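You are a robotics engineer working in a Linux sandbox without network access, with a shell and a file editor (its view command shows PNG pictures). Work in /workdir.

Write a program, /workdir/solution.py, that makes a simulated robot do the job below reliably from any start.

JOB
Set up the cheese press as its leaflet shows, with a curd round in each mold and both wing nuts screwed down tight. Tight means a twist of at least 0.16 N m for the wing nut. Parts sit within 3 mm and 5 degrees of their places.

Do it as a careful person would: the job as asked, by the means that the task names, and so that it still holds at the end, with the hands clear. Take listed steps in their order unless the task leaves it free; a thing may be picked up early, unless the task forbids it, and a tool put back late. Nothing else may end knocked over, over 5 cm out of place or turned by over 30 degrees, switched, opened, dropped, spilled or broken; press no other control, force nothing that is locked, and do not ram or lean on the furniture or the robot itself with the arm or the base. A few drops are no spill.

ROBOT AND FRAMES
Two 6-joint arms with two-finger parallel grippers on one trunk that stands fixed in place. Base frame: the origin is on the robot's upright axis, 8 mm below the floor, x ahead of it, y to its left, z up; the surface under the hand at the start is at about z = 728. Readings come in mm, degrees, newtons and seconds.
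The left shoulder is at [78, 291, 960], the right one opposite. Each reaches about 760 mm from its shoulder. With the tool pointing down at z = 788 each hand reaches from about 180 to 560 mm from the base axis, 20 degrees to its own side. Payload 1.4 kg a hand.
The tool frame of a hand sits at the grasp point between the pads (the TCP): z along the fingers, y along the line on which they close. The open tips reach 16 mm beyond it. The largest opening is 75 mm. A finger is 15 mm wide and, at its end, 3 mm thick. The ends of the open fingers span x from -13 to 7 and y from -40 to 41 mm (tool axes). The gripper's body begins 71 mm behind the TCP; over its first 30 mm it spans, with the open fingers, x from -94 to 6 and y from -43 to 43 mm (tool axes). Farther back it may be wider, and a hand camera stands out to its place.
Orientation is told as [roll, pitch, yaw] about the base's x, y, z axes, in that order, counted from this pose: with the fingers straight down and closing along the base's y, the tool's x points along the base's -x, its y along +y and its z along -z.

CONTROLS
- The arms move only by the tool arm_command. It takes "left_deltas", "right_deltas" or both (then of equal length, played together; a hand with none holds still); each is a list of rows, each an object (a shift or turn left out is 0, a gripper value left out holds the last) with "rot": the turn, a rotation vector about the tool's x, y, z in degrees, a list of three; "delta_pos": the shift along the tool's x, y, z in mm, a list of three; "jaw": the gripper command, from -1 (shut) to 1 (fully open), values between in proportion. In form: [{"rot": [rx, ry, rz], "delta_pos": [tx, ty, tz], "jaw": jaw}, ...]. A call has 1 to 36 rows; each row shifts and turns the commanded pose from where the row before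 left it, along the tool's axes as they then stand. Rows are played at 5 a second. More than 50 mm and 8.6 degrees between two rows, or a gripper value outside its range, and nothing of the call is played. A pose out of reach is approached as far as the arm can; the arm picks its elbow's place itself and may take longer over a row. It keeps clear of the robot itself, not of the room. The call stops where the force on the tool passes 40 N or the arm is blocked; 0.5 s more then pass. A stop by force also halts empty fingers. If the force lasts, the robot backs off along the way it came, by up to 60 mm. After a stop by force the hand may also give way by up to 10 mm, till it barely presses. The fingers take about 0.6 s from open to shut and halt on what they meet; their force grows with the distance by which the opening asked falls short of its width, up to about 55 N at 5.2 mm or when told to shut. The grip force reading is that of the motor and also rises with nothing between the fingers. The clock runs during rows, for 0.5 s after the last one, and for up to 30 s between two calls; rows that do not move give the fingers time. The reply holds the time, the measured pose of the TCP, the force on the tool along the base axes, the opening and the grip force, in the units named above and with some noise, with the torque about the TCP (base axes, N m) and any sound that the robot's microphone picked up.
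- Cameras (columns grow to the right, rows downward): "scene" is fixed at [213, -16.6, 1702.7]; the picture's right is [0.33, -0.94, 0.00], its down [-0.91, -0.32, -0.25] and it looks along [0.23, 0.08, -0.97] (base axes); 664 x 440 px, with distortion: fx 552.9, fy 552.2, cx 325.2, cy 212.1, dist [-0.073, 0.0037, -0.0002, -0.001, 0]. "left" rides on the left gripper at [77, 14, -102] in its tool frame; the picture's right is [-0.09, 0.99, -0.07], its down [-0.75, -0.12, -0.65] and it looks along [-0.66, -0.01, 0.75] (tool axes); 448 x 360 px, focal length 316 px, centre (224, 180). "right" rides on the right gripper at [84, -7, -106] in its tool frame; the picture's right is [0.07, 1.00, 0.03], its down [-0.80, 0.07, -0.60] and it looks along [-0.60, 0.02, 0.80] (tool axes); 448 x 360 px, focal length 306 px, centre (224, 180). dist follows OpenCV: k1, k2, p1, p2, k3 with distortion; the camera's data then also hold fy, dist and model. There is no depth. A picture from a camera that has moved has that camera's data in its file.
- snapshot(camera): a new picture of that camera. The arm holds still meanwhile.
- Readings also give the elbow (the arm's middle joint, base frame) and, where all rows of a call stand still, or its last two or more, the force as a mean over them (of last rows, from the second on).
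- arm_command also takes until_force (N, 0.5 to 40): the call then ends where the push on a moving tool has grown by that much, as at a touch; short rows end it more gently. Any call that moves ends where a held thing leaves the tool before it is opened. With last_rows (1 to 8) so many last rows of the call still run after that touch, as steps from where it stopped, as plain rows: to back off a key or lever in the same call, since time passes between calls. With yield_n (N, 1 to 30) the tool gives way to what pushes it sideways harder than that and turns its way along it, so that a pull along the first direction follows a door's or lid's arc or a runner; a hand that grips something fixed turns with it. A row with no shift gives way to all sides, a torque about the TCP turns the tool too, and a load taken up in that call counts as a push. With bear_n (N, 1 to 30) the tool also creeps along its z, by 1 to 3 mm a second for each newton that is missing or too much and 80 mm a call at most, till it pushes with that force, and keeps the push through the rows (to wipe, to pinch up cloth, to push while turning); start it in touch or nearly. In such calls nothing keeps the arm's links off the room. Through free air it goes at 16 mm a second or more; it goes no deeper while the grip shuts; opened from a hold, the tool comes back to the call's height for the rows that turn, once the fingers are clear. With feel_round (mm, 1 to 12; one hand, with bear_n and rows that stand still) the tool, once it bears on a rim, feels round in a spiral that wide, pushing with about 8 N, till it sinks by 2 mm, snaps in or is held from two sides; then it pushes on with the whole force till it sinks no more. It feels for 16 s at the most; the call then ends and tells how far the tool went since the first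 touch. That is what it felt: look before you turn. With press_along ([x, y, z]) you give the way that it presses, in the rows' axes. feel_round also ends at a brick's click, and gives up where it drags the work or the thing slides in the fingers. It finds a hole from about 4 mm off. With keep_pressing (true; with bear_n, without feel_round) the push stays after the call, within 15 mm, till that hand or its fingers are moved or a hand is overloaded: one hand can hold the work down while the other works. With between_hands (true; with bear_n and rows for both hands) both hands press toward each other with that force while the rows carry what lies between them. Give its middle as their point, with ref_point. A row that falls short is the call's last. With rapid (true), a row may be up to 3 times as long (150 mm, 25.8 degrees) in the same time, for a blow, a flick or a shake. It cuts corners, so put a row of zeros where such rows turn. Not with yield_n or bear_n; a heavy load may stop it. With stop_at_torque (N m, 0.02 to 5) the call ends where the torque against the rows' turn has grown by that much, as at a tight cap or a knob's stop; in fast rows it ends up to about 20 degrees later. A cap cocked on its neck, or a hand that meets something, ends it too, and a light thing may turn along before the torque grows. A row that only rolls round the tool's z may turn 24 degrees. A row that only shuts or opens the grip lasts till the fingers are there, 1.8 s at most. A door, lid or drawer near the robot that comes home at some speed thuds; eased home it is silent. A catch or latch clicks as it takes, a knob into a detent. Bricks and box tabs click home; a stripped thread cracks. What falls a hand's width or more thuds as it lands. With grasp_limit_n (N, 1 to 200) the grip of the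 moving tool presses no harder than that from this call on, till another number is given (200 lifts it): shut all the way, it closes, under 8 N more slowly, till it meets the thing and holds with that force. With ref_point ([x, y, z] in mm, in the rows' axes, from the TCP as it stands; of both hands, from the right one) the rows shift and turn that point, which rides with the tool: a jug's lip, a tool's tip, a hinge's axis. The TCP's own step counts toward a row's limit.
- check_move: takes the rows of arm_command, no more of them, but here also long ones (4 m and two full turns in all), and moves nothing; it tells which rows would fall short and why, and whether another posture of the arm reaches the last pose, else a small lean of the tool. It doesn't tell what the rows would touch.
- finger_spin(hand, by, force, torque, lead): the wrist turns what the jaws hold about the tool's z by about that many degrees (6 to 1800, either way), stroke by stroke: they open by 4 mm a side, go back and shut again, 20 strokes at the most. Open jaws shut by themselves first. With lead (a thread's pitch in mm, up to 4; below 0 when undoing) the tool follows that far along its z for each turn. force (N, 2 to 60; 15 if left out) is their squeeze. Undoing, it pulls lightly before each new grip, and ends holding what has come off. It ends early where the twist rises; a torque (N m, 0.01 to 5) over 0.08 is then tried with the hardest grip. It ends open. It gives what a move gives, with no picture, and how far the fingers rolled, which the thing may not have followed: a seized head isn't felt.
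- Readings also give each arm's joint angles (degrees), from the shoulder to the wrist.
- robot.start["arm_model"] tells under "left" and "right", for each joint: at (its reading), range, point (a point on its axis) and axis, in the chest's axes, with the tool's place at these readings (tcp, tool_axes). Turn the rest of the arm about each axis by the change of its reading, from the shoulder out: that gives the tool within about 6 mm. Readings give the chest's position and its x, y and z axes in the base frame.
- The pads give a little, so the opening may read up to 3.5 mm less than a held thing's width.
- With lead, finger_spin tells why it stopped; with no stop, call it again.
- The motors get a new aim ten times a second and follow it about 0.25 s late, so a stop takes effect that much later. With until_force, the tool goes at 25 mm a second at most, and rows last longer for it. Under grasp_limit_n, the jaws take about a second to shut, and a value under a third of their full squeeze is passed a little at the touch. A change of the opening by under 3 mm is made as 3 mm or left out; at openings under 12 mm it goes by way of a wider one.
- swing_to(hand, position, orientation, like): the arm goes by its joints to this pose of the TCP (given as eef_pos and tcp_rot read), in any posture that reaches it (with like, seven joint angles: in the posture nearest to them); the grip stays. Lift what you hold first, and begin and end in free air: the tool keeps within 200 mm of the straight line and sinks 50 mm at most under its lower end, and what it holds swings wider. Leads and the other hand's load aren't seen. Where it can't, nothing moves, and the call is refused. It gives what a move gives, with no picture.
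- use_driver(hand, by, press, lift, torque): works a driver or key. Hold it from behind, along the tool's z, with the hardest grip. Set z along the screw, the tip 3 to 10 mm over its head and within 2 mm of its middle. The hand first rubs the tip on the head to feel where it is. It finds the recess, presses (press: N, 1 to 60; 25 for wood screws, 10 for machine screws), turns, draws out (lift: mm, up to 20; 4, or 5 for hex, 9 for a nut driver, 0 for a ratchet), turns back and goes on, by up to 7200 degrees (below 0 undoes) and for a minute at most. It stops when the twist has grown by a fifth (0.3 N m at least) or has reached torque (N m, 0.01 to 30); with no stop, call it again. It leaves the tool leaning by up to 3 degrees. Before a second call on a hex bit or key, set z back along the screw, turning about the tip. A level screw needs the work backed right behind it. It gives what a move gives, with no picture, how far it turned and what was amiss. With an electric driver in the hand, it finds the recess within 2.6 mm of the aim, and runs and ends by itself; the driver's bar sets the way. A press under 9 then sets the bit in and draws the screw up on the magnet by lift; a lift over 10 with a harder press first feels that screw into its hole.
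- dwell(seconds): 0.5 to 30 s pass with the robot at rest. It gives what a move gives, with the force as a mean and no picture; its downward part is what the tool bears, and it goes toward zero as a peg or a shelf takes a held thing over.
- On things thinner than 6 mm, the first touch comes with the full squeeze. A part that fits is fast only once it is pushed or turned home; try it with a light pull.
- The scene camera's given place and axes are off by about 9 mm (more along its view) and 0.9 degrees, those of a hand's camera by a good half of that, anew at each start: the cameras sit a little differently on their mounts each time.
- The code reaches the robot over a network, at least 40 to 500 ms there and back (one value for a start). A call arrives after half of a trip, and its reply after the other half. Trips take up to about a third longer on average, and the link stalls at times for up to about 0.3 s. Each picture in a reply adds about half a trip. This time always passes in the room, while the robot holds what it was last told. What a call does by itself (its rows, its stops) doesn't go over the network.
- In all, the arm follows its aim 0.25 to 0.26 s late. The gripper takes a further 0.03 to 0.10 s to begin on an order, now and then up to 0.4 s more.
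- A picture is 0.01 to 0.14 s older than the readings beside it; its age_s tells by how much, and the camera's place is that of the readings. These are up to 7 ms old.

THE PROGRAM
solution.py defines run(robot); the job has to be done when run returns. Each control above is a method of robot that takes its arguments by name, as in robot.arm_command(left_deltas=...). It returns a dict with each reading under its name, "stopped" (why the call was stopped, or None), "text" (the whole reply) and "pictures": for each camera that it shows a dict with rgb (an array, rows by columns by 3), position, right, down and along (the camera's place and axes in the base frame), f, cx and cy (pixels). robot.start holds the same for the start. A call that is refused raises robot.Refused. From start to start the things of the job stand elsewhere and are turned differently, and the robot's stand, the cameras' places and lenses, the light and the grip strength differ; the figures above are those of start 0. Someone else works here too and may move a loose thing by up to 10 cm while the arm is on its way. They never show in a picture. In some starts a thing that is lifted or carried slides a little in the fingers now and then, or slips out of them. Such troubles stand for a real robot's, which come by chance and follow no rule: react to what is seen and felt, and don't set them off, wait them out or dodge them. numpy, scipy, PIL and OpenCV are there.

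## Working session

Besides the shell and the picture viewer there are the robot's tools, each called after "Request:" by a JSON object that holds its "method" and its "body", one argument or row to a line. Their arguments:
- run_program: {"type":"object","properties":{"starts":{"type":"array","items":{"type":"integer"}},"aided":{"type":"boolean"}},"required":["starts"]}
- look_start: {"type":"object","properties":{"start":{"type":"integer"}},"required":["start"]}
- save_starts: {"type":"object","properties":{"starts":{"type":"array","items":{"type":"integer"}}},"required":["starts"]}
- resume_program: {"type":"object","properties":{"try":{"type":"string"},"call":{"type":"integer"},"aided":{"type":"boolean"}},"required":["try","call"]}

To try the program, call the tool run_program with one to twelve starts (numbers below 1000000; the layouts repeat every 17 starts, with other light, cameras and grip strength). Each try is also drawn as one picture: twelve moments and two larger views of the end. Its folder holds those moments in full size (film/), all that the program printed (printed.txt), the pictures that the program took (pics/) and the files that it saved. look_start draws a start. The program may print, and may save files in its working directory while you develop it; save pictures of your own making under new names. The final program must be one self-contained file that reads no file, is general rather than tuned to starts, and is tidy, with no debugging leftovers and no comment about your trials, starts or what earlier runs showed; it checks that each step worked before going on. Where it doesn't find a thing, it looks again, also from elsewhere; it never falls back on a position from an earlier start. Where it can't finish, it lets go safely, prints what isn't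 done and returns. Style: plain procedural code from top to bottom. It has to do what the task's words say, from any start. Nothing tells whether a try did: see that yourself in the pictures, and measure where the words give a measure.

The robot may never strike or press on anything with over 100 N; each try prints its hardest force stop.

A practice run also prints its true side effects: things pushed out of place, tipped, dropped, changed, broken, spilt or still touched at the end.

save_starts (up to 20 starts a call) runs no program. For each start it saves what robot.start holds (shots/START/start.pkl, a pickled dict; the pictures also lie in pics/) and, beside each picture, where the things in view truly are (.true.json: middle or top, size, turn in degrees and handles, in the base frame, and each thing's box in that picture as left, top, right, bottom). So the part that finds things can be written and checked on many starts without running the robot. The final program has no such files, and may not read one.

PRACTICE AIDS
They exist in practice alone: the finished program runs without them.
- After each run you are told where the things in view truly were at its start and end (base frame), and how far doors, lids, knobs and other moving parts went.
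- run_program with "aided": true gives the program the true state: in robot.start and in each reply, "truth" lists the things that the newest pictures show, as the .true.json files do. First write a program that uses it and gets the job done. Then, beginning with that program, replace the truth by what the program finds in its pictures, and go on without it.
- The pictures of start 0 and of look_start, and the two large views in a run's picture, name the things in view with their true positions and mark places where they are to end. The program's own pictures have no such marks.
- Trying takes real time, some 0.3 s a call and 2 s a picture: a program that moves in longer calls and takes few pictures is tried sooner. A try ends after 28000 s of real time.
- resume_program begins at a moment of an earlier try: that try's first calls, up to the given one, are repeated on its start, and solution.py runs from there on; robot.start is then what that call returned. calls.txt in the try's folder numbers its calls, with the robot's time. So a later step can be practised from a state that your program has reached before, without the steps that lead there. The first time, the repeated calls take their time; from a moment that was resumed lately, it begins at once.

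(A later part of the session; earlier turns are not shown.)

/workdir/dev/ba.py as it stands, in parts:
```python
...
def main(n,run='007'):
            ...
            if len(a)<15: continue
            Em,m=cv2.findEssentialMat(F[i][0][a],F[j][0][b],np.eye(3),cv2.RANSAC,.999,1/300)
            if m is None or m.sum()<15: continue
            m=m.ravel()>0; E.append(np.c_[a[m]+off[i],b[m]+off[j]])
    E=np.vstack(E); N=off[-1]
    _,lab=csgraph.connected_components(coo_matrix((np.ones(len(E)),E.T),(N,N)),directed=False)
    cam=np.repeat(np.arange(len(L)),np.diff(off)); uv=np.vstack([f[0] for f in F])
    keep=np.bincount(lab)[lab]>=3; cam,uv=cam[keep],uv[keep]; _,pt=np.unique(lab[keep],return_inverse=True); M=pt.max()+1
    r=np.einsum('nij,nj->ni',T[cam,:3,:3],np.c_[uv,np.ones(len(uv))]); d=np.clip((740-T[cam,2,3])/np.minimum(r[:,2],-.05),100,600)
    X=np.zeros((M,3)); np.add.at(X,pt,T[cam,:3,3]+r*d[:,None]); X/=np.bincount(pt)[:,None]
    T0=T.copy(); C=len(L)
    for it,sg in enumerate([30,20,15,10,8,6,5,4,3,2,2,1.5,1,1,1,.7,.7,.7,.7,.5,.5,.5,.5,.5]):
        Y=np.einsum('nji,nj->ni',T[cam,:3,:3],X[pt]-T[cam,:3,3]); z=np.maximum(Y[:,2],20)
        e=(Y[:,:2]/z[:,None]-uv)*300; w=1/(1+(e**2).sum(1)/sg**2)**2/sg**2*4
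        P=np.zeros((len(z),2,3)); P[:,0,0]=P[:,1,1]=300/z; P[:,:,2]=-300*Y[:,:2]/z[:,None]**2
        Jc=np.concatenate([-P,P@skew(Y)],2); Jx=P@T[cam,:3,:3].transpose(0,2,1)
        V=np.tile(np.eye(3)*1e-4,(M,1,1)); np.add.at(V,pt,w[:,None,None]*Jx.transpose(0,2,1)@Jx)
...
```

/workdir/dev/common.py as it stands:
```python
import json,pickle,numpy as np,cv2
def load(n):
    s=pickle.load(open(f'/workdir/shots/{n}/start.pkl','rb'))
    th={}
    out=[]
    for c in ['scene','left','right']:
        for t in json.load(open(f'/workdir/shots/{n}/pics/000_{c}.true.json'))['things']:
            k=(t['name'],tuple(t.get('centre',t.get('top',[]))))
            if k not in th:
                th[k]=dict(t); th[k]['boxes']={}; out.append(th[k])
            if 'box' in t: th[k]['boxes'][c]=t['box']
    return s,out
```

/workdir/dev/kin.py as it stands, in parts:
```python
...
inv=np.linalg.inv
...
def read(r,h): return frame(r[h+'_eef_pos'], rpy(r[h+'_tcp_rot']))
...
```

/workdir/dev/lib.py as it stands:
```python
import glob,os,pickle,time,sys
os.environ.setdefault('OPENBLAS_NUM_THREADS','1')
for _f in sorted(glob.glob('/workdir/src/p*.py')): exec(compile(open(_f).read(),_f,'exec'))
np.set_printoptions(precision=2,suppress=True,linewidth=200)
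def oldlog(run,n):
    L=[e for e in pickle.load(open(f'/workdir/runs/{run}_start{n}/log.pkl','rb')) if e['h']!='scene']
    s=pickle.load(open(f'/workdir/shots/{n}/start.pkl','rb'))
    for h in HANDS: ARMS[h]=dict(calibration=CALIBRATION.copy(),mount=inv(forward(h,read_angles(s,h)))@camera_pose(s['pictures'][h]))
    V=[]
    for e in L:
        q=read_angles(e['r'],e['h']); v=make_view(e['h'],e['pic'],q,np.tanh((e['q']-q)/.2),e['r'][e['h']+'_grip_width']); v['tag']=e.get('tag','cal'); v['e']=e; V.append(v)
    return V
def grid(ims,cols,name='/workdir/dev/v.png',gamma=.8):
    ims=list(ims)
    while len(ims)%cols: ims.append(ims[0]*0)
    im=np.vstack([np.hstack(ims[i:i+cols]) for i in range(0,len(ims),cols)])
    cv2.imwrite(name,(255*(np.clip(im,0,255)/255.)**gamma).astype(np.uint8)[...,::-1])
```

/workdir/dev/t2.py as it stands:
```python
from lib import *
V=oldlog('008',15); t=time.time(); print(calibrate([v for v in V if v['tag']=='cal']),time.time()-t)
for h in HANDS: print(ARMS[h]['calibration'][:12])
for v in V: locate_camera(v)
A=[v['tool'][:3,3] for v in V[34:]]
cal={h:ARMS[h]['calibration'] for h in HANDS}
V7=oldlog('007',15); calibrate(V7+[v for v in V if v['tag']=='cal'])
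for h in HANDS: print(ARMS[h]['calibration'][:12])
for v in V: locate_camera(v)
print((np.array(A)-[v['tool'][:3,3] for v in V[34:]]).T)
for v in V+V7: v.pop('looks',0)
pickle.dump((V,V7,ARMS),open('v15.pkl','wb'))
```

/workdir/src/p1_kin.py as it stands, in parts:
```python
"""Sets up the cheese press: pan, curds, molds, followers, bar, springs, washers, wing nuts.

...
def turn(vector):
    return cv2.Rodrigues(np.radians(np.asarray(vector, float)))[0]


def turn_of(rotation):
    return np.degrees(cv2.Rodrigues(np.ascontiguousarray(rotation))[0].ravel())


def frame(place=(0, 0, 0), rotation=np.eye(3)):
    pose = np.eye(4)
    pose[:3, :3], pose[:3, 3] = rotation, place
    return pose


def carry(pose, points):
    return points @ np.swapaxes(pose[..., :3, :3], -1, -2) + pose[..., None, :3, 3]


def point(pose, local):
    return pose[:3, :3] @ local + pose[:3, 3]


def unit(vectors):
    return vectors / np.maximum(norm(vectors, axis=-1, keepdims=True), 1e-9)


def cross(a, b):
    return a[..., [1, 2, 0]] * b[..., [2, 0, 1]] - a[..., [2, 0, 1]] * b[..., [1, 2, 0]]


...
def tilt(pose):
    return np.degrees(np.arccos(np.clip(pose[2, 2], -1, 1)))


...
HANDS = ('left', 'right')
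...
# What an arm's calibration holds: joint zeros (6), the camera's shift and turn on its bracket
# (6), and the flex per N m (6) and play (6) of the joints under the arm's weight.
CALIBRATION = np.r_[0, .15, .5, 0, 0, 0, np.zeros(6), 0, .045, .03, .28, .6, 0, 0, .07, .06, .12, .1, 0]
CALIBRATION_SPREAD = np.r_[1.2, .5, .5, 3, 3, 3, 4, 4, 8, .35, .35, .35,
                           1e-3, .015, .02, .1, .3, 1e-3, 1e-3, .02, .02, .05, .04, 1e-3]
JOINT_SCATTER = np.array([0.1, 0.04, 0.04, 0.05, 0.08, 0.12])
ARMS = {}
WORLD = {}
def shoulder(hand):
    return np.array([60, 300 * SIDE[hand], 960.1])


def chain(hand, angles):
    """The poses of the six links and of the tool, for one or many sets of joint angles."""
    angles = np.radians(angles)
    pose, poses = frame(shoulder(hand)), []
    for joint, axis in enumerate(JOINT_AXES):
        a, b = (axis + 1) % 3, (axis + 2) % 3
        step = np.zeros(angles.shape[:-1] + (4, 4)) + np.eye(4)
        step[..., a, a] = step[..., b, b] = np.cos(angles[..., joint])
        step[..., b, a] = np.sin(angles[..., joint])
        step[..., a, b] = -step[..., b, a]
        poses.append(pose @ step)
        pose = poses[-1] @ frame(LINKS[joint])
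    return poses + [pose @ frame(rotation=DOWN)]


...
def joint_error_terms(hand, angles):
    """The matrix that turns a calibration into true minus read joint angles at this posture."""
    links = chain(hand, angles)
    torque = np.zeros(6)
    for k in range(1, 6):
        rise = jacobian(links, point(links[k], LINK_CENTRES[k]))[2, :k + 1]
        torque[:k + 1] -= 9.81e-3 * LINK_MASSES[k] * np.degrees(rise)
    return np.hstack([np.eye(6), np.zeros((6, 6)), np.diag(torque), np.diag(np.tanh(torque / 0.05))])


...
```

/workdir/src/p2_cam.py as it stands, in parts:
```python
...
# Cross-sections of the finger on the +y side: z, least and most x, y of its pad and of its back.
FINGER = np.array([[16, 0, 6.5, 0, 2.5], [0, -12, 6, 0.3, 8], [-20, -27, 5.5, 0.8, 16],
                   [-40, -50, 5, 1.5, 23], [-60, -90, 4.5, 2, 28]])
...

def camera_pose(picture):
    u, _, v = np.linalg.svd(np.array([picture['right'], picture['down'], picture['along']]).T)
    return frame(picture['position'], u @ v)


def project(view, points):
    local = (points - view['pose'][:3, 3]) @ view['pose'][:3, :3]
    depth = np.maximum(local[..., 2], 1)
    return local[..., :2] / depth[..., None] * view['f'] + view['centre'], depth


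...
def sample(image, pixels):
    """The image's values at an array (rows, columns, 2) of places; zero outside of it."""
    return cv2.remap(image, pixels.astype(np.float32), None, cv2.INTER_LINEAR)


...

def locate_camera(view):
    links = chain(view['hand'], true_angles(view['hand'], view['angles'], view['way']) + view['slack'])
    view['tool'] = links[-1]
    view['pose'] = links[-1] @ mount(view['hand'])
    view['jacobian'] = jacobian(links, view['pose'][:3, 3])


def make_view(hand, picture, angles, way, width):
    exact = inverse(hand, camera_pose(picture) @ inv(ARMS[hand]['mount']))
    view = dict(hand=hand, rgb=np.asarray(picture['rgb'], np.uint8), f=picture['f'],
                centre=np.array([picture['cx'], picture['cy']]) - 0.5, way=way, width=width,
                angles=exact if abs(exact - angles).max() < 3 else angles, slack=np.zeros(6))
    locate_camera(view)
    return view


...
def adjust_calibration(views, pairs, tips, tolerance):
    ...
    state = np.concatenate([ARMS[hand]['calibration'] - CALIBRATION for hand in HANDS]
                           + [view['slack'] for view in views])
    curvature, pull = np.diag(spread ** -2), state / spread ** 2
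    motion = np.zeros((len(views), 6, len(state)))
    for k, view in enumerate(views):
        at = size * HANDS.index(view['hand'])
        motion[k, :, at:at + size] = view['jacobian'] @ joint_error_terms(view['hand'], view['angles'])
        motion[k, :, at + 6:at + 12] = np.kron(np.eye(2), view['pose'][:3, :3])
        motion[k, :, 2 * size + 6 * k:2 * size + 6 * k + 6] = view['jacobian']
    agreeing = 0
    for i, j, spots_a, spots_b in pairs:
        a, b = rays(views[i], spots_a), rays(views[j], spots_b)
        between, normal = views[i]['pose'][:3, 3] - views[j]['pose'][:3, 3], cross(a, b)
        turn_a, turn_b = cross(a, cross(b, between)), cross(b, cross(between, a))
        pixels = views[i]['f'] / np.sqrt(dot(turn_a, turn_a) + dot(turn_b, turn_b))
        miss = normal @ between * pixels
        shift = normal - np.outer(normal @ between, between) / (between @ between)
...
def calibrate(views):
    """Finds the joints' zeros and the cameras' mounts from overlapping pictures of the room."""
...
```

View /workdir/dev/v.png

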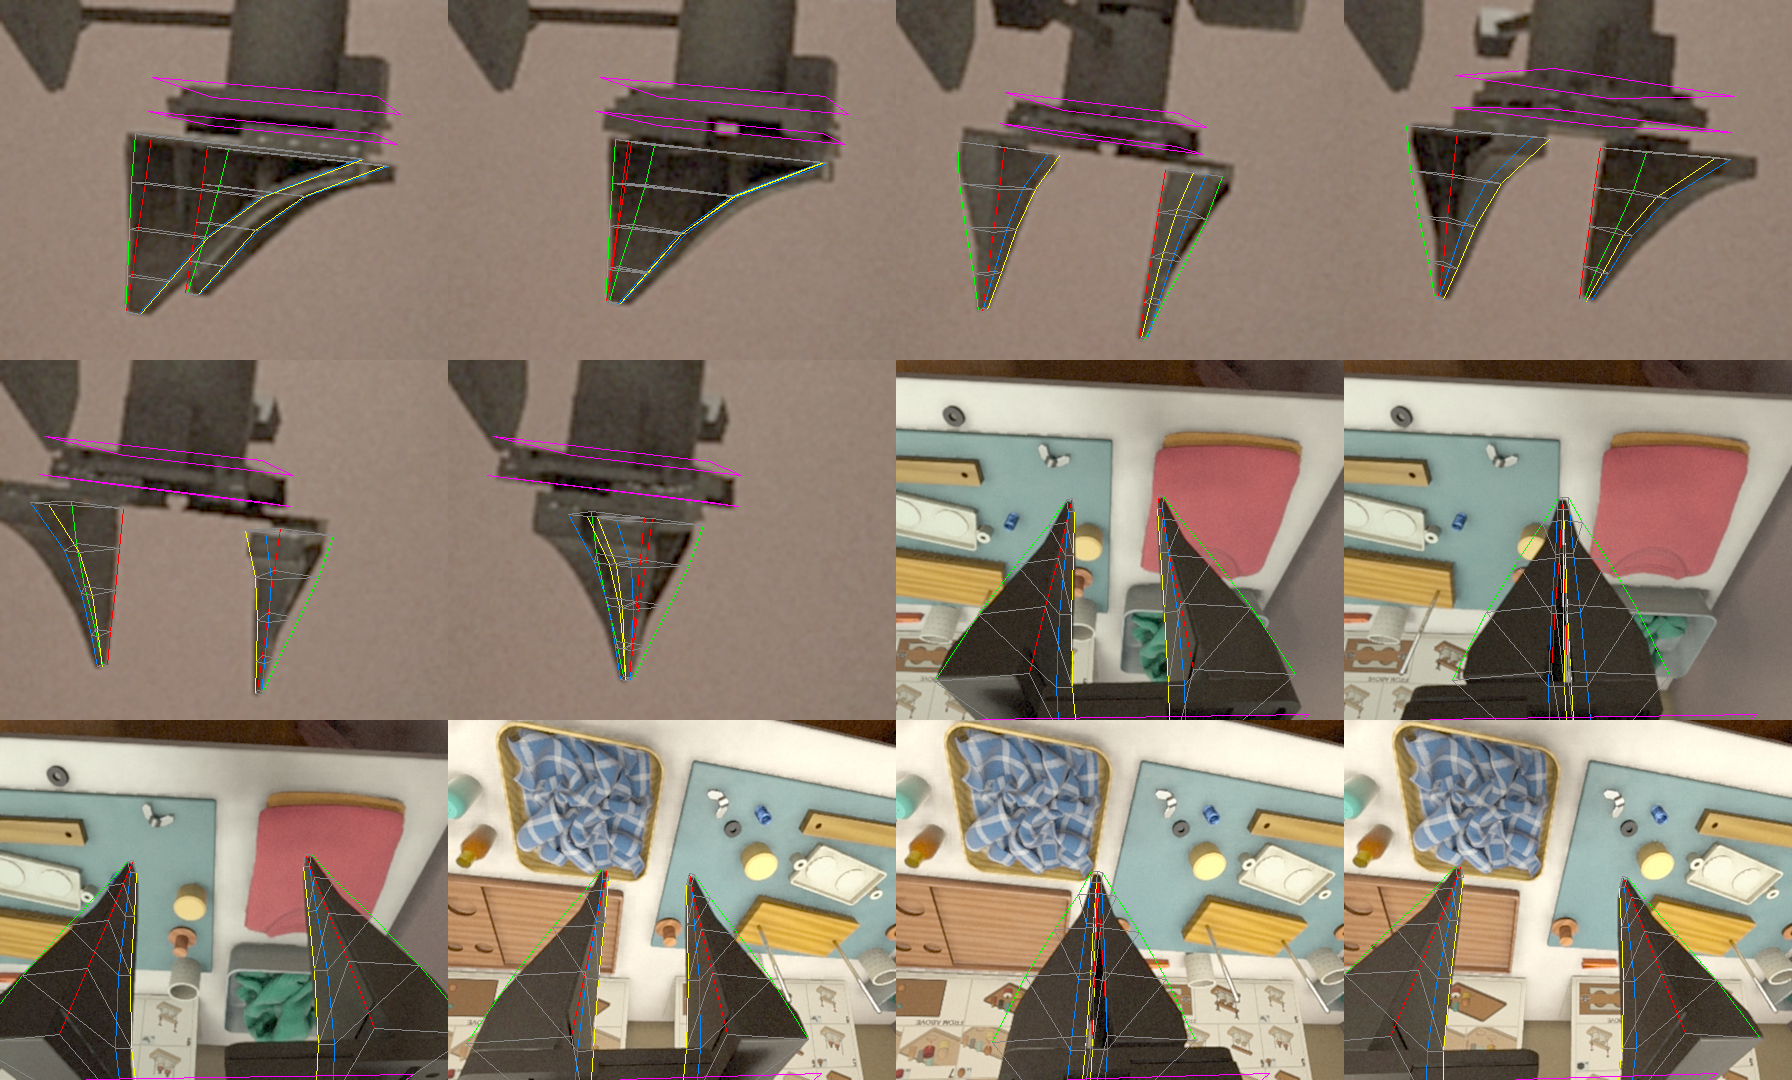

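```bash
cd /workdir/dev; python3 - <<'E'
f='../src/p2_cam.py'; s=open(f).read()
a=s.index('FINGER = '); b=s.index('def camera_pose')
s=s[:a]+'''FINGER = np.array([[16, 0, 6.5, 0, 2.6], [0, -12, 6, 0.1, 7], [-20, -27, 5.5, 0.3, 16],
                   [-40, -51, 5, 0.6, 24], [-52, -85, 5, 0.8, 26], [-62, -92, 5, 1, 28]])
FINGER_TIP = np.array([4.5, 1.5, 15.2])
SLIDE = np.array(list(itertools.product((-94, 2), (-48, 48), (-62, -86))), float)


def finger_sections(width):
    """The corners of the fingers' cross-sections: side, section, corner, xyz."""
    z, least, most, pad, back = FINGER.T
    corners = np.array([[most, pad, z], [most - back / 8, back, z], [least, back, z], [least, pad, z]])
    corners = corners.transpose(2, 0, 1) + Y * width / 2
    return np.array([corners, corners * [1, -1, 1]])


'''+s[b:]
s=s.replace('''    locate_camera(view)
    return view
''','''    locate_camera(view)
    view['free'] = gripper_free(view)
    view['colour'] = np.log(cv2.GaussianBlur(view['rgb'].astype(np.float32), (0, 0), 1.0) + 10)
    view['edges'] = edge_field(view['rgb'], view['free'])
    return view
''')
s=s.replace('''def make_view(''','''def gripper_free(view):
    """1 where the hand's own gripper leaves the view free."""
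    free = np.zeros(view['rgb'].shape[:2], np.uint8)
    free[1:-1, 1:-1] = 1
    pieces = [side[k:k + 2].reshape(-1, 3) for side in finger_sections(view['width'])
              for k in range(len(FINGER) - 1)]
    for piece in pieces + [SLIDE]:
        outline = project(view, carry(view['tool'], piece))[0]
        cv2.fillConvexPoly(free, cv2.convexHull(outline.round().astype(np.int32)), 0)
    return cv2.erode(free, np.ones((7, 7))).astype(np.float32)


def edge_field(rgb, free):
    """Each pixel's colour gradient in units of the grain, as a vector at twice its angle."""
    smooth = np.log(cv2.GaussianBlur(rgb.astype(np.float32), (0, 0), 0.6) + 40)
    gx, gy = cv2.Scharr(smooth, -1, 1, 0) / 32, cv2.Scharr(smooth, -1, 0, 1) / 32
    field = np.dstack([dot(gx, gx) - dot(gy, gy), 2 * dot(gx, gy)])
    strength = np.sqrt(norm(field, axis=2)) + 1e-6
    return field / strength[..., None] / np.float32(2 * np.percentile(strength[free > 0], 35) + 0.012)


def make_view(''')
open(f,'w').write(s)
E
cat > ../src/p3_shape.py <<'E'
# ---------------------------------------------------------------- the parts' shapes

def circle(radius, x=0.0):
    return dict(radius=radius, centre=np.array([x, 0.0]))


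def polygon(corners):
    corners = np.array(corners, float)
    normals = unit(np.roll(corners, -1, 0) - corners) @ [[0, -1], [1, 0]]
    normals *= np.sign(dot(normals, corners - corners.mean(0)))[:, None]
    return dict(corners=corners, normals=normals, levels=dot(normals, corners))


def rectangle(length, width):
    return polygon(np.array([[1, 1], [-1, 1], [-1, -1], [1, -1]]) * [length / 2, width / 2])


def solid(section, low, high, holes=(), rotation=np.eye(3), creases=True):
    """A section with holes, drawn out from low to high along the z axis of rotation."""
    return dict(section=section, low=low, high=high, holes=holes, rotation=rotation, creases=creases)


def along_section(section, spacing):
    """Points round a section and the direction in which it runs at each."""
    if 'radius' in section:
        angle = np.linspace(0, 2 * np.pi, max(12, int(6.3 * section['radius'] / spacing)), endpoint=False)
        out = np.c_[np.cos(angle), np.sin(angle)]
        return section['centre'] + out * section['radius'], out @ [[0, 1], [-1, 0]]
    places, ways = [], []
    for a, b in zip(section['corners'], np.roll(section['corners'], -1, 0)):
        count = max(1, round(norm(b - a) / spacing))
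        places += [a + (b - a) * (k + 0.5) / count for k in range(count)]
        ways += [unit(b - a)] * count
    return np.array(places), np.array(ways)


def shape(spacing, *solids):
    """Edge samples (place, direction, radius of a cylinder's outline) and surface points of solids."""
    edges, skin = [], []
    for piece in solids:
        low, high, rotation = piece['low'], piece['high'], piece['rotation']
        count = max(1, round((high - low) / spacing))
        heights = low + (high - low) * (np.arange(count) + 0.5) / count
        section, rows = piece['section'], []
        for outline, z in itertools.product((section, *piece['holes']), (low, high)):
            rows += [(*place, z, *way, 0, 0) for place, way in zip(*along_section(outline, spacing))]
        if 'radius' in section:
            rows += [(*section['centre'], z, *Z, side * section['radius']) for z in heights for side in (1, -1)]
        elif piece['creases']:
            rows += [(*corner, z, *Z, 0) for z in heights for corner in section['corners']]
        edges.append(np.array(rows) @ block_diag(rotation, rotation, 1).T)
        skin += [rotation @ [*place, z] for place in along_section(section, 9)[0]
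                 for z in np.linspace(low, high, 2 + int((high - low) / 12))]
    skin = np.array(skin)
    middle = (skin.min(0) + skin.max(0)) / 2
    return dict(solids=solids, edges=np.vstack(edges), skin=skin, middle=middle,
                height=skin[:, 2].max(), reach=norm(skin - middle, axis=1).max() + 3)


ROD_X, ROD_RADIUS, ROD_TOP, BASE_TOP = 84.5, 3.9, 171.9, 19.4
SEAT_X, SEAT_TOP, PAN_FLOOR, PAN_RIM = 33.0, 5.8, 2.9, 13.5
WING = np.array([[7.5, 1.5], [15.5, 7], [20.1, 14.5], [19.5, 19.5], [14.5, 20.3], [7.5, 12]])
UPRIGHT_PLATE = np.array([X, Z, -Y]).T
SHAPES = {
    'board': shape(12, solid(rectangle(550, 338), -12, 0, creases=False)),
    'base': shape(7, solid(rectangle(211, 99.7), 0, BASE_TOP),
                  *[solid(circle(ROD_RADIUS, x), BASE_TOP, ROD_TOP) for x in (ROD_X, -ROD_X)]),
    'pan': shape(6, solid(rectangle(142, 75), 0, PAN_RIM, [rectangle(137, 70)], creases=False),
                 solid(rectangle(137, 70), 1, PAN_FLOOR, creases=False),
                 *[solid(circle(24, x), PAN_FLOOR, SEAT_TOP) for x in (SEAT_X, -SEAT_X)],
                 *[solid(circle(9.5, x), 0, 21.3, [circle(4.8, x)]) for x in (ROD_X, -ROD_X)]),
    'bar': shape(6, solid(rectangle(201.5, 30.6), 0, 17.4, [circle(4.8, x) for x in (ROD_X, -ROD_X)])),
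    'curd': shape(5, solid(circle(23), 2, 34.4), solid(circle(21), 0, 36.4)),
    'mold': shape(5, solid(circle(27.8), 0, 57.6, [circle(25)])),
    'follower': shape(4, solid(circle(23.75), 0, 7.7), solid(circle(10.6), 7.7, 40.2)),
    'spring': shape(3, solid(circle(8.5), 0.4, 24.7, [circle(6)])),
    'washer': shape(3, solid(circle(12), 0, 8.7, [circle(4.6)])),
    'nut': shape(2.5, solid(circle(7.8), 0, 10.5, [circle(4)]),
                 *[solid(polygon(WING * [side, 1]), -1.4, 1.4, rotation=UPRIGHT_PLATE, creases=False)
                   for side in (1, -1)]),
}


def new_thing(kind, pose):
    return dict(kind=kind, pose=pose, size=np.full(3, WORLD['scale']), score=0.0)


def sized(thing):
    return thing['pose'] * np.r_[thing['size'], 1]


def middle(thing):
    return point(sized(thing), SHAPES[thing['kind']]['middle'])


def section_distance(section, places):
    if 'radius' in section:
        return norm(places - section['centre'], axis=-1) - section['radius']
    return (places @ section['normals'].T - section['levels']).max(-1)


def distance(thing, points):
    """How far each point is from the thing; below zero inside it."""
    local, least = carry(inv(sized(thing)), points), np.inf
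    for piece in SHAPES[thing['kind']]['solids']:
        p = local @ piece['rotation']
        flat = section_distance(piece['section'], p[..., :2])
        for hole in piece['holes']:
            flat = np.maximum(flat, -section_distance(hole, p[..., :2]))
        tall = np.maximum(piece['low'] - p[..., 2], p[..., 2] - piece['high'])
        least = np.minimum(least, np.where((flat > 0) & (tall > 0), np.hypot(flat, tall), np.maximum(flat, tall)))
    return least


def section_span(section, start, way):
    """Where lines enter and leave a section, in multiples of way."""
    if 'radius' in section:
        start = start - section['centre']
        a, b = dot(way, way) + 1e-12, dot(start, way)
        half = np.sqrt(np.maximum(b * b - a * (dot(start, start) - section['radius'] ** 2), 0))
        return (-b - half) / a, (-b + half) / a
    rate = way @ section['normals'].T + 1e-12
    meet = (section['levels'] - start @ section['normals'].T) / rate
    return np.where(rate < 0, meet, -1e6).max(-1), np.where(rate > 0, meet, 1e6).min(-1)


def hides(thing, points, eyes):
    """Whether the thing stands between each point and its eye."""
    back = inv(sized(thing))
    start = carry(back, points)
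    way = carry(back, eyes) - start
    length, inside = norm(way, axis=-1), 0
    for piece in SHAPES[thing['kind']]['solids']:
        p, w = start @ piece['rotation'], way / length[..., None] @ piece['rotation'] + 1e-12
        a, b = (piece['low'] - p[..., 2]) / w[..., 2], (piece['high'] - p[..., 2]) / w[..., 2]
        first, last = np.maximum(np.minimum(a, b), 0), np.minimum(np.maximum(a, b), length)
        for section in (piece['section'], *piece['holes']):
            enter, leave = section_span(section, p[..., :2], w[..., :2])
            through = np.maximum(np.minimum(leave, last) - np.maximum(enter, first), 0)
            inside = inside + (through if section is piece['section'] else -through)
    return inside > 0.6


# ---------------------------------------------------------------- fitting shapes to pictures

def visible_edges(thing, views, others):
    """The thing's edge samples that show: view number, place and direction in the thing's frame."""
    pose, edges = sized(thing), SHAPES[thing['kind']]['edges']
    eyes = np.array([view['pose'][:3, 3] for view in views])
    to_eye = carry(inv(pose), eyes)[:, None] - edges[:, :3]
    sideways = cross(edges[:, 3:6], to_eye)
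    lean = np.minimum(abs(edges[:, 6:]) / (norm(sideways, axis=-1, keepdims=True) + 1e-9), 1)
    local = edges[:, :3] + (unit(sideways) * edges[:, 6:] * np.sqrt(1 - lean ** 2)
                            + unit(cross(sideways, edges[:, 3:6])) * abs(edges[:, 6:]) * lean)
    points = carry(pose, local)
    shown = np.array([sample(view['free'], project(view, p[None])[0])[0] > 0.9 for view, p in zip(views, points)])
    number, index = np.nonzero(shown & (lean[..., 0] < 0.8) & (norm(sideways, axis=-1) > 0.1 * norm(to_eye, axis=-1)))
    keep = ~hides(thing, points[number, index], eyes[number])
    centre = middle(thing)
    for other in others:
        away = middle(other) - centre
        aside = norm(cross(unit(eyes - centre), away), axis=1).min()
        if other is not thing and aside < SHAPES[thing['kind']]['reach'] + SHAPES[other['kind']]['reach']:
            keep &= ~hides(other, points[number, index], eyes[number])
    return number[keep], local[number[keep], index[keep]], edges[index[keep], 3:6]


def find_edges(views, number, points, ways, reach):
    """Looks to both sides of each edge sample for an edge in its picture.

    Gives how many pixels off the edge lies, how clear it is (0 to 1), and the pixels per mm
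    by which a shift of the sample moves it toward that side.
    """
    poses = np.array([view['pose'] for view in views])[number]
    focal = np.array([view['f'] for view in views])[number, None]
    local = np.einsum('ni,nij->nj', points - poses[:, :3, 3], poses[:, :3, :3])
    depth = np.maximum(local[:, 2:], 1)
    plane = cross(local, np.einsum('ni,nij->nj', ways, poses[:, :3, :3]))
    plane /= norm(plane[:, :2], axis=1, keepdims=True) + 1e-9
    normal = plane[:, :2]
    steps = np.arange(-np.ceil(reach) - 1, np.ceil(reach) + 2)
    pixels = (local[:, :2] / depth * focal)[:, None] + steps[:, None] * normal[:, None]
    field = np.zeros(pixels.shape, np.float32)
    for k in np.unique(number):
        at = pixels[number == k] + views[k]['centre']
        field[number == k] = sample(views[k]['edges'], at) * sample(views[k]['free'], at)[..., None]
    response = dot(field, np.c_[normal[:, 0] ** 2 - normal[:, 1] ** 2, 2 * normal[:, 0] * normal[:, 1]][:, None])
    before, here, after = response[:, :-2], np.maximum(response[:, 1:-1], 0), response[:, 2:]
    clear = here ** 2 / (here ** 2 + 1) * here ** 2 / (dot(field, field)[:, 1:-1] + 1e-9)
    clear *= (here > before) & (here >= after)
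    best = np.arange(len(points)), (clear * np.exp(-(steps[1:-1] / reach) ** 2)).argmax(1)
    bend = np.maximum(2 * here[best] - before[best] - after[best], 1e-6)
    offset = steps[1:-1][best[1]] + np.clip((after[best] - before[best]) / (2 * bend), -0.5, 0.5)
    return offset, clear[best], np.einsum('nij,nj->ni', poses[:, :3, :3], plane) * focal / depth


def freedom(shift, rise, lean, spin, grow=1e-5):
    """How far a fit may move a thing: a covariance of its shift, turn and three scales."""
    return block_diag(np.diag(np.square([shift, shift, rise, lean, lean, spin])),
                      grow ** 2 * np.ones((3, 3)) + 1e-10 * np.eye(3))


def fit(things, freedoms, views, reaches=(8, 6, 4, 3, 2, 2), slack=1.0, others=()):
    """Moves the things till their edges lie on those of the pictures, and scores them.

    Each camera may be off by slack mm (one number, or one for each view). A thing's entry
    'rides' names an earlier thing that it is fixed to.
    """
    count = 9 * len(things)
    prior = block_diag(*map(inv, freedoms), np.diag(np.repeat(np.ones(len(views)) * slack, 3) ** -2.0))
    state = np.zeros(len(prior))
    lead = [next((j for j, t in enumerate(things) if t is thing.get('rides')), k) for k, thing in enumerate(things)]
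    for round_number, reach in enumerate((*reaches, 2)):
        if round_number % 3 == 0 or round_number == len(reaches):
            samples = [visible_edges(thing, views, [*things, *others]) for thing in things]
        slopes, offsets, clears = [], [], []
        pivots = [middle(things[k]) for k in lead]
        for thing, k, pivot, (number, local, ways) in zip(things, lead, pivots, samples):
            pose = sized(thing)
            points = carry(pose, local)
            offset, clear, pull = find_edges(views, number, points - state[count:].reshape(-1, 3)[number],
                                             ways @ pose[:3, :3].T, reach)
            slope = np.zeros((len(points), len(state)))
            slope[:, 9 * k:9 * k + 9] = np.c_[pull, np.radians(cross(points - pivot, pull)), pull @ pose[:3, :3] * local]
            slope[np.arange(len(points))[:, None], count + 3 * number[:, None] + np.arange(3)] = -pull
            slopes.append(slope), offsets.append(offset), clears.append(clear)
            support = clear * np.exp(-(offset / np.maximum(1.2, 0.8 * norm(pull, axis=1))) ** 2)
            thing['shown'] = np.bincount(number, minlength=len(views))
            thing['scores'] = np.bincount(number, support, len(views)) / (thing['shown'] + 2)
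            thing['score'] = support.sum() / (len(support) + 10)
        if round_number == len(reaches):
            return
        slope, offset, clear = np.vstack(slopes), np.concatenate(offsets), np.concatenate(clears)
        step = np.zeros(len(state))
        for tolerance in (reach, reach / 2, reach / 3):
            weighted = slope.T * clear / (1 + ((offset - slope @ step) / tolerance) ** 2) ** 2 / (1 + tolerance ** 2)
            step = np.linalg.solve(weighted @ slope + prior, weighted @ offset - prior @ state)
        state += step
        for thing, k, pivot in zip(things, lead, pivots):
            shift, rotation, grow = step[9 * k:9 * k + 9].reshape(3, 3)
            thing['pose'] = frame(pivot + shift, turn(rotation)) @ frame(-pivot) @ thing['pose']
            thing['size'] = thing['size'] * (1 + grow)


E
cat >> lib.py <<'E'
NAMES={'press base':'base','drip pan':'pan','pressure bar':'bar','curd round':'curd','cheese mold':'mold','wooden follower':'follower','blue spring':'spring','thick washer':'washer','wing nut':'nut'}
def overlay(v,things,size=300,pad=1.15,others=(),c=None,r=None,dots=True):
    c=middle(things[0]) if c is None else c; px,d=project(v,c); r=(r or SHAPES[things[0]['kind']]['reach']*pad)*v['f']/d; k=size/2/r
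    M=np.array([[k,0,size/2-k*px[0]],[0,k,size/2-k*px[1]]]); im=cv2.warpAffine(v['rgb'],M,(size,size),flags=cv2.INTER_CUBIC)
    for t in things if dots else []:
        n,l,w=visible_edges(t,[v],[*things,*others])
        for p in project(v,carry(sized(t),l))[0]*k+M[:,2]: cv2.circle(im,(int(p[0]*16),int(p[1]*16)),12,(255,0,0),-1,cv2.LINE_AA,4)
    return im
def seen(t,V,n):
    c=middle(t); sk=carry(sized(t),SHAPES[t['kind']]['skin'])
    return sorted(V,key=lambda v:-sample(v['free'],project(v,sk[None])[0]).mean()**3/norm(v['pose'][:3,3]-c))[:n]
E
python3 t2.py >/dev/null; cat > t4.py <<'E'
from lib import *
V,V7,A=pickle.load(open('v15.pkl','rb')); ARMS.update(A); WORLD['scale']=206/211
V=[v for v in V if v['tag']!='grip']
import common
T=[];I=[]
for t in common.load(15)[1]:
    if t['name'] not in NAMES: continue
    k=NAMES[t['name']]; best=None
    for R in ([turn(Z*t['yaw'])] if t['tilt']<45 else [turn(Z*(t['yaw']+a))@turn(X*90)@turn(Z*r) for a in (0,180) for r in (-18,18)]):
        th=new_thing(k,frame(t['centre'],R)@frame(-SHAPES[k]['middle']*WORLD['scale'])); vs=seen(th,V+V7[:22]+V7[24:],12)
        t0=time.time(); fit([th],[freedom(5,3,15,15)],vs,(8,6,4,3,3,2,2,2,2))
        if best is None or th['score']>best['score']: best=th
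    th=best; print(k,middle(th)-t['centre'],'tilt %.1f'%tilt(th['pose']),t['tilt'],'%.2f'%th['score'],'%.3f'%(time.time()-t0),th['pose'][2,:3]); T.append((th,vs))
pickle.dump([t for t,_ in T],open('t15.pkl','wb'))
for th,vs in T[:3]: I+=[overlay(vs[0],[th],450,.95)]
I+=[overlay(T[1][1][1],[T[1][0]],450,.95)]
for th,vs in T[3:8]+T[-2:]: I+=[overlay(vs[0],[th],450,1)]
I+=[overlay(T[-1][1][1],[T[-1][0]],450,1)]
grid(I,4)
E
python3 t4.py
```

```text
base [-1.84 10.26  1.23] tilt 3.0 0 0.27 0.045 [ 0.   -0.05  1.  ]
pan [-2.52  3.08  1.55] tilt 2.2 0 0.13 0.076 [ 0.02 -0.03  1.  ]
bar [-4.55  4.8   2.58] tilt 3.1 0 0.12 0.033 [-0.02 -0.05  1.  ]
curd [-1.5   3.36 -0.84] tilt 15.7 0 0.08 0.016 [-0.24  0.13  0.96]
mold [1.   4.74 0.1 ] tilt 14.3 0 0.12 0.019 [ 0.04 -0.24  0.97]
follower [-3.85  1.82 -2.35] tilt 1.6 0 0.11 0.017 [0.   0.03 1.  ]
spring [-2.85 -0.59 -0.86] tilt 15.2 0 0.06 0.012 [0.14 0.22 0.97]
washer [ 0.14 -2.13 -1.58] tilt 16.1 0 0.08 0.012 [-0.28  0.03  0.96]
curd [-5.74  3.69  0.47] tilt 12.7 0 0.07 0.015 [-0.06  0.21  0.98]
mold [-6.5  -0.89 -3.34] tilt 11.6 16 0.17 0.019 [-0.16 -0.12  0.98]
follower [ 1.92  2.31 -3.33] tilt 5.1 0 0.12 0.017 [-0.09  0.02  1.  ]
spring [ 0.57 -1.04 -0.91] tilt 10.6 0 0.10 0.012 [ 0.17 -0.06  0.98]
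washer [-0.37 -1.12 -0.69] tilt 2.6 0 0.06 0.012 [-0.04  0.02  1.  ]
nut [-1.33 -0.96  3.04] tilt 64.8 90 0.06 0.018 [-0.43  0.8   0.43]
nut [-0.28  3.83  2.51] tilt 95.9 90 0.13 0.020 [ 0.04  0.99 -0.1 ]
```

View /workdir/dev/v.png

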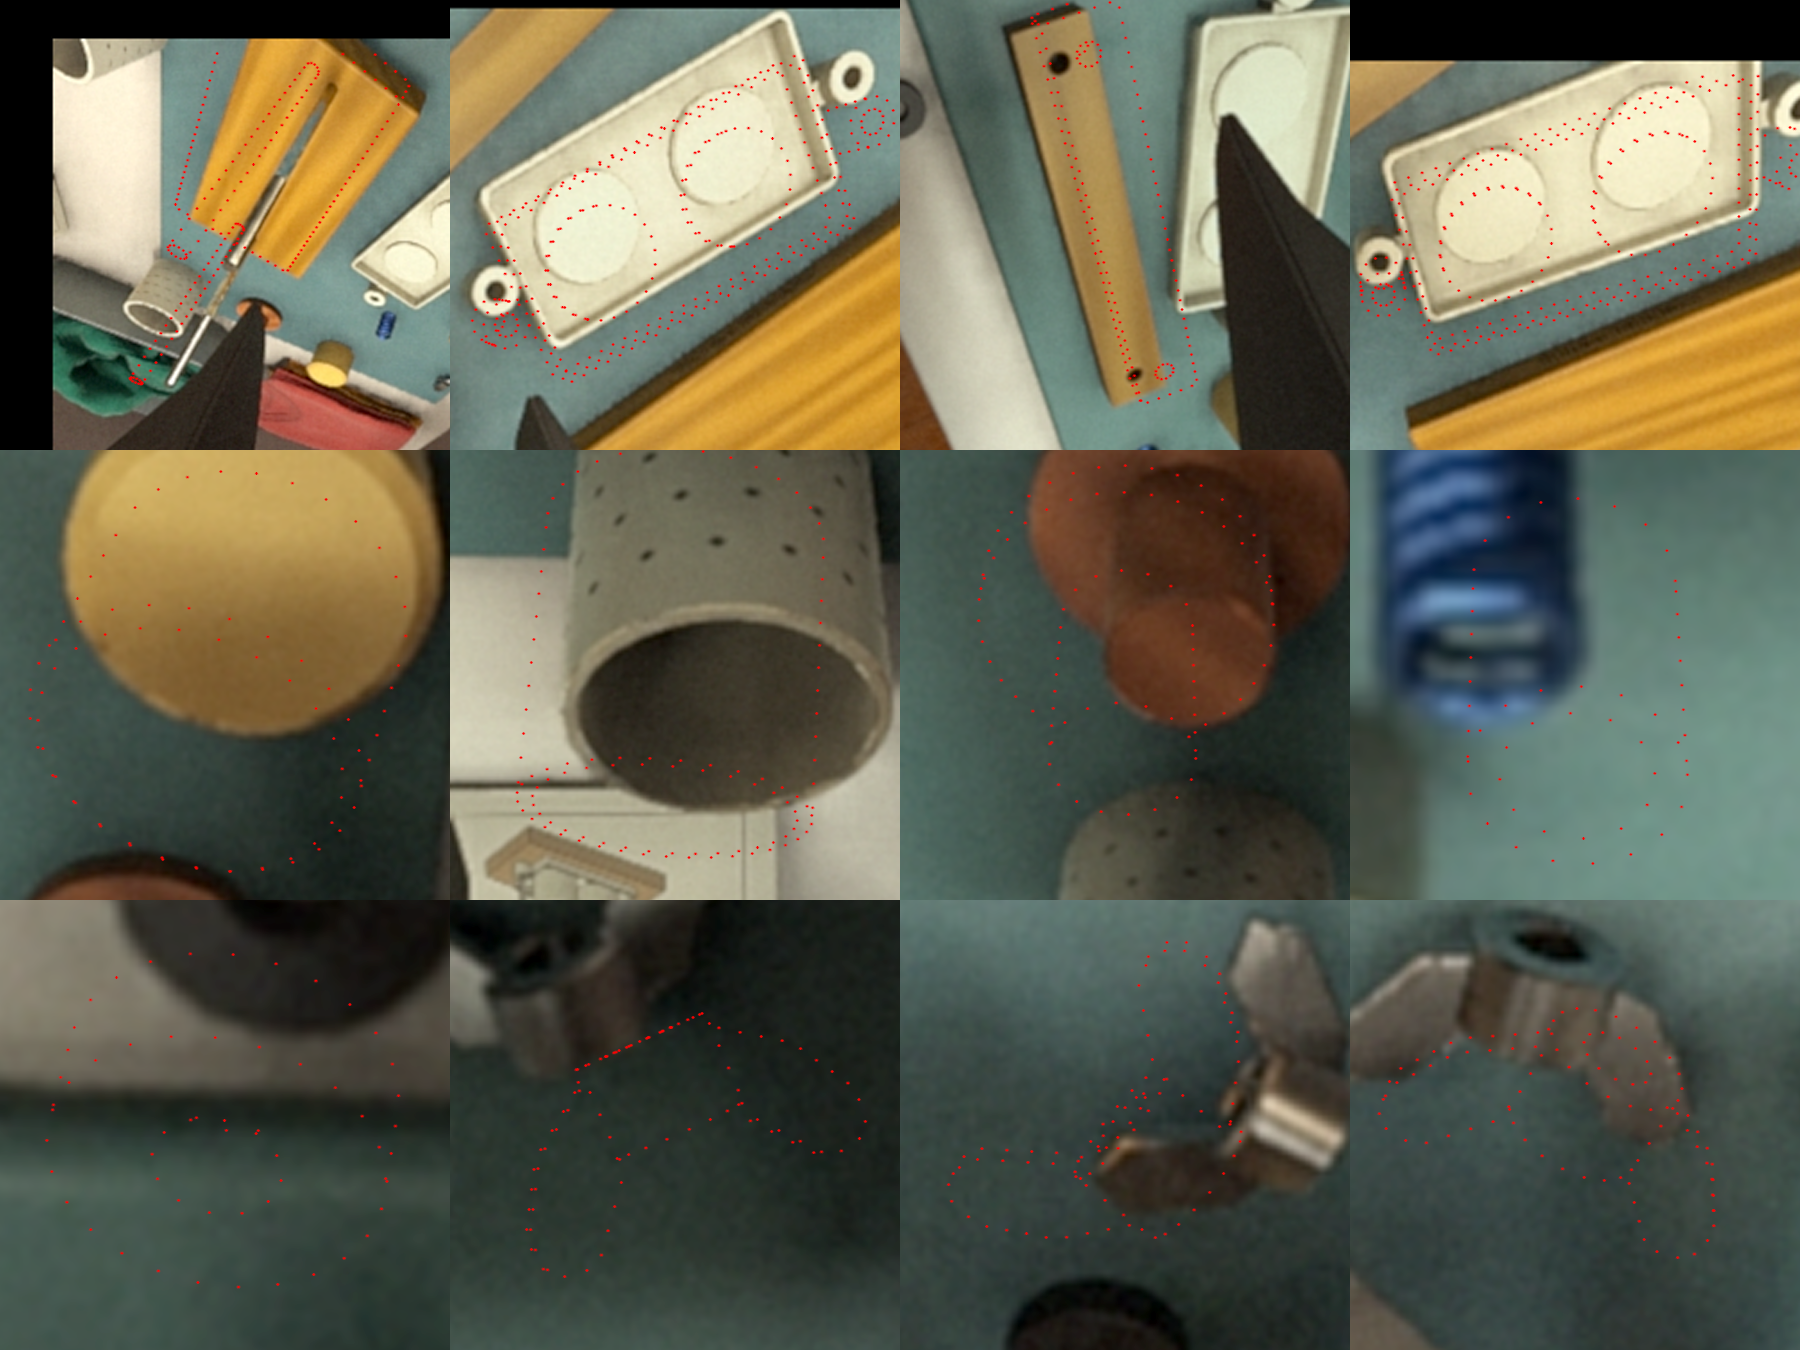

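```bash
cd /workdir/dev; python3 - <<'E'
f='../src/p1_kin.py'; s=open(f).read()
s=s.replace("""# (6), and the flex per N m (6) and play (6) of the joints under the arm's weight.
CALIBRATION = np.r_[0, .15, .5, 0, 0, 0, np.zeros(6), 0, .045, .03, .28, .6, 0, 0, .07, .06, .12, .1, 0]""","""# (6), the joints' flex per N m (6) and play (6) under its weight, and its foot's shift and turn (6).
CALIBRATION = np.r_[0, .15, .5, 0, 0, 0, np.zeros(6), 0, .045, .03, .28, .6, 0, 0, .07, .06, .12, .1, 0,
                    np.zeros(6)]""")
s=s.replace("1e-3, .02, .02, .05, .04, 1e-3]","1e-3, .02, .02, .05, .04, 1e-3,\n                           3, 3, 3, .5, .5, 1e-3]")
s=s.replace('''def chain(hand, angles):
    """The''','''def chain(hand, angles, foot=np.eye(4)):
    """The''').replace("pose, poses = frame(shoulder(hand)), []","pose, poses = frame(shoulder(hand)) @ foot, []")
open(f,'w').write(s)
f='../src/p2_cam.py'; s=open(f).read()
s=s.replace("view['way']) + view['slack'])","view['way']) + view['slack'], frame(ARMS[view['hand']]['calibration'][24:27],turn(ARMS[view['hand']]['calibration'][27:30])))")
s=s.replace("""        motion[k, :, 2 * size""","""        motion[k, :, at + 24:at + 30] = np.eye(6)
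        motion[k, :3, at + 27:at + 30] = np.radians(cross(np.eye(3), view['pose'][:3, 3] - shoulder(view['hand']))).T
        motion[k, :, 2 * size""")
open(f,'w').write(s)
f='../src/p1_kin.py'; s=open(f).read()
s=s.replace("np.diag(np.tanh(torque / 0.05))])","np.diag(np.tanh(torque / 0.05)), np.zeros((6, 6))])")
open(f,'w').write(s)
E
cat > t5.py <<'E'
from lib import *
import common
from scipy.spatial.transform import Rotation as Rot
for n in (1,7,12,15):
  V=oldlog('007',n); print(n,calibrate(V),np.std([v['slack'] for v in V],0))
  for h in HANDS: c=ARMS[h]['calibration']; print('  ',c[:6],c[13:17],c[19:23],c[24:])
  tr=common.load(n)[1]; WORLD['scale']=tr[0]['size'][0]/211; P=[];Q=[]
  for t in tr:
    k=NAMES.get(t['name'])
    if k not in ('curd','mold','follower','washer','bar') or t['tilt']: continue
    best=None
    for dx,dy in itertools.product((-10,0,10),repeat=2):
        th=new_thing(k,frame(np.add(t['centre'],[dx,dy,0]),turn(Z*t['yaw']))@frame(-SHAPES[k]['middle']*WORLD['scale'])); vs=seen(th,V,12)
        fit([th],[freedom(8,8,1,5)],vs,(10,8,6,4,3,3,2,2,2))
        if best is None or th['score']>best['score']: best=th
    if best['score']>.35: P.append(t['centre']); Q.append(middle(best))
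  P,Q=np.array(P),np.array(Q); R=Rot.align_vectors(Q-Q.mean(0),P-P.mean(0))[0]
  print('   gauge',len(P),(Q-P).mean(0),R.as_rotvec(degrees=True),'res',(R.apply(P-P.mean(0))-Q+Q.mean(0)).std(0),'scale',(Q-Q.mean(0)).std()/(P-P.mean(0)).std())
E
python3 t5.py; sed -i 's/3, 3, 3, .5, .5, 1e-3\]/3, 3, 3, 1e-3, 1e-3, 1e-3]/' ../src/p1_kin.py; python3 t5.py | grep -v '^   \[';  sed -i 's/3, 3, 3, 1e-3, 1e-3, 1e-3\]/[1e-3]*6]/' ../src/p1_kin.py; python3 t5.py | grep -v '^   \['
```

```text
1 16721 [0.08 0.02 0.02 0.03 0.04 0.05]
   [ 0.19  0.53  0.3  -1.51 -2.18  1.4 ] [0.04 0.03 0.36 0.53] [0.07 0.06 0.09 0.1 ] [-0.32  2.74  0.28  0.08  0.13  0.  ]
   [-0.73  0.61  0.31 -0.12  1.24 -1.4 ] [0.04 0.03 0.25 0.62] [0.07 0.06 0.07 0.09] [ 0.32 -2.74 -0.28 -0.16 -0.13 -0.  ]
   gauge 8 [ -3.73  -3.81 -10.41] [-0.06  1.23 -0.51] res [0.57 0.41 0.7 ] scale 0.9981379725092445
7 15609 [0.1  0.02 0.02 0.02 0.05 0.07]
   [ 0.94  0.11  0.57 -1.86 -2.11 -1.78] [0.06 0.03 0.25 0.57] [0.1  0.06 0.05 0.09] [ 0.62  1.67 -0.3   0.07 -0.21  0.  ]
   [ 0.09  0.26  0.05 -2.61  1.45  0.38] [0.04 0.02 0.24 0.49] [0.07 0.06 0.1  0.08] [-0.62 -1.67  0.3   0.02  0.21  0.  ]
   gauge 8 [ 3.7   3.1  -9.22] [0.12 0.96 0.31] res [0.5  0.19 0.88] scale 0.9997993780967352
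12 11354 [0.22 0.03 0.05 0.05 0.1  0.17]
   [-0.45 -1.31  0.93 -1.12 -5.31 -9.95] [0.1  0.08 0.56 1.63] [0.07 0.06 0.23 0.19] [-1.74  0.95  0.26 -0.21 -0.26 -0.  ]
   [-2.47  0.21  0.75  2.66 -1.66 -4.44] [0.04 0.03 0.26 0.79] [0.07 0.06 0.19 0.14] [ 1.74 -0.95 -0.26  0.13  0.26 -0.  ]
   gauge 5 [ -7.15 -18.27  -6.44] [ 0.25  0.81 -2.55] res [0.73 1.22 0.34] scale 0.9930857063094534
15 16041 [0.09 0.03 0.02 0.03 0.06 0.08]
   [ 1.15 -0.34  0.25  5.17 -0.75 -1.19] [0.04 0.01 0.24 0.67] [0.07 0.06 0.15 0.1 ] [ 1.58  2.54 -1.1  -0.1   0.24  0.  ]
   [ 1.5   0.63  0.05  1.21 -0.02 -2.37] [0.02 0.03 0.32 0.58] [0.06 0.06 0.1  0.09] [-1.58 -2.54  1.1   0.41 -0.24  0.  ]
   gauge 7 [-18.8    9.06  -3.14] [0.24 0.46 1.2 ] res [0.47 0.31 0.38] scale 0.9988119384674562
1 16737 [0.08 0.02 0.02 0.03 0.04 0.05]
   gauge 8 [ -4.05  -3.57 -10.73] [ 0.01  1.28 -0.5 ] res [0.62 0.45 0.7 ] scale 0.9978565949277922
7 15605 [0.1  0.02 0.02 0.03 0.05 0.06]
   gauge 8 [ 3.5   2.62 -9.66] [0.01 0.97 0.29] res [0.5  0.18 0.88] scale 0.999700203476182
12 11353 [0.22 0.03 0.05 0.05 0.11 0.17]
   gauge 5 [ -6.43 -19.34  -6.21] [ 0.08  0.56 -2.64] res [0.73 1.31 0.5 ] scale 0.9927364762756182
15 16017 [0.09 0.03 0.02 0.03 0.06 0.09]
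   gauge 7 [-17.84   8.85  -3.03] [0.1  0.51 1.21] res [0.42 0.25 0.35] scale 1.0001909241293738
1 16722 [0.08 0.02 0.03 0.03 0.04 0.06]
   gauge 8 [-4.61 -4.62 -9.96] [-0.04  1.28 -0.5 ] res [0.61 1.17 0.64] scale 0.9943623782981407
7 15597 [0.1  0.02 0.02 0.03 0.05 0.07]
   gauge 8 [ 3.    3.7  -9.51] [0.06 0.97 0.38] res [0.62 0.58 0.81] scale 0.996949429587529
12 11360 [0.22 0.03 0.05 0.05 0.11 0.16]
   gauge 5 [ -6.42 -20.53  -4.68] [ 0.23  0.56 -3.07] res [0.79 1.29 0.44] scale 0.9944335984671565
15 16010 [0.1  0.03 0.02 0.03 0.06 0.09]
   gauge 7 [-18.59  11.25  -2.73] [0.21 0.4  1.49] res [0.62 0.95 0.43] scale 0.9954844930917204
```

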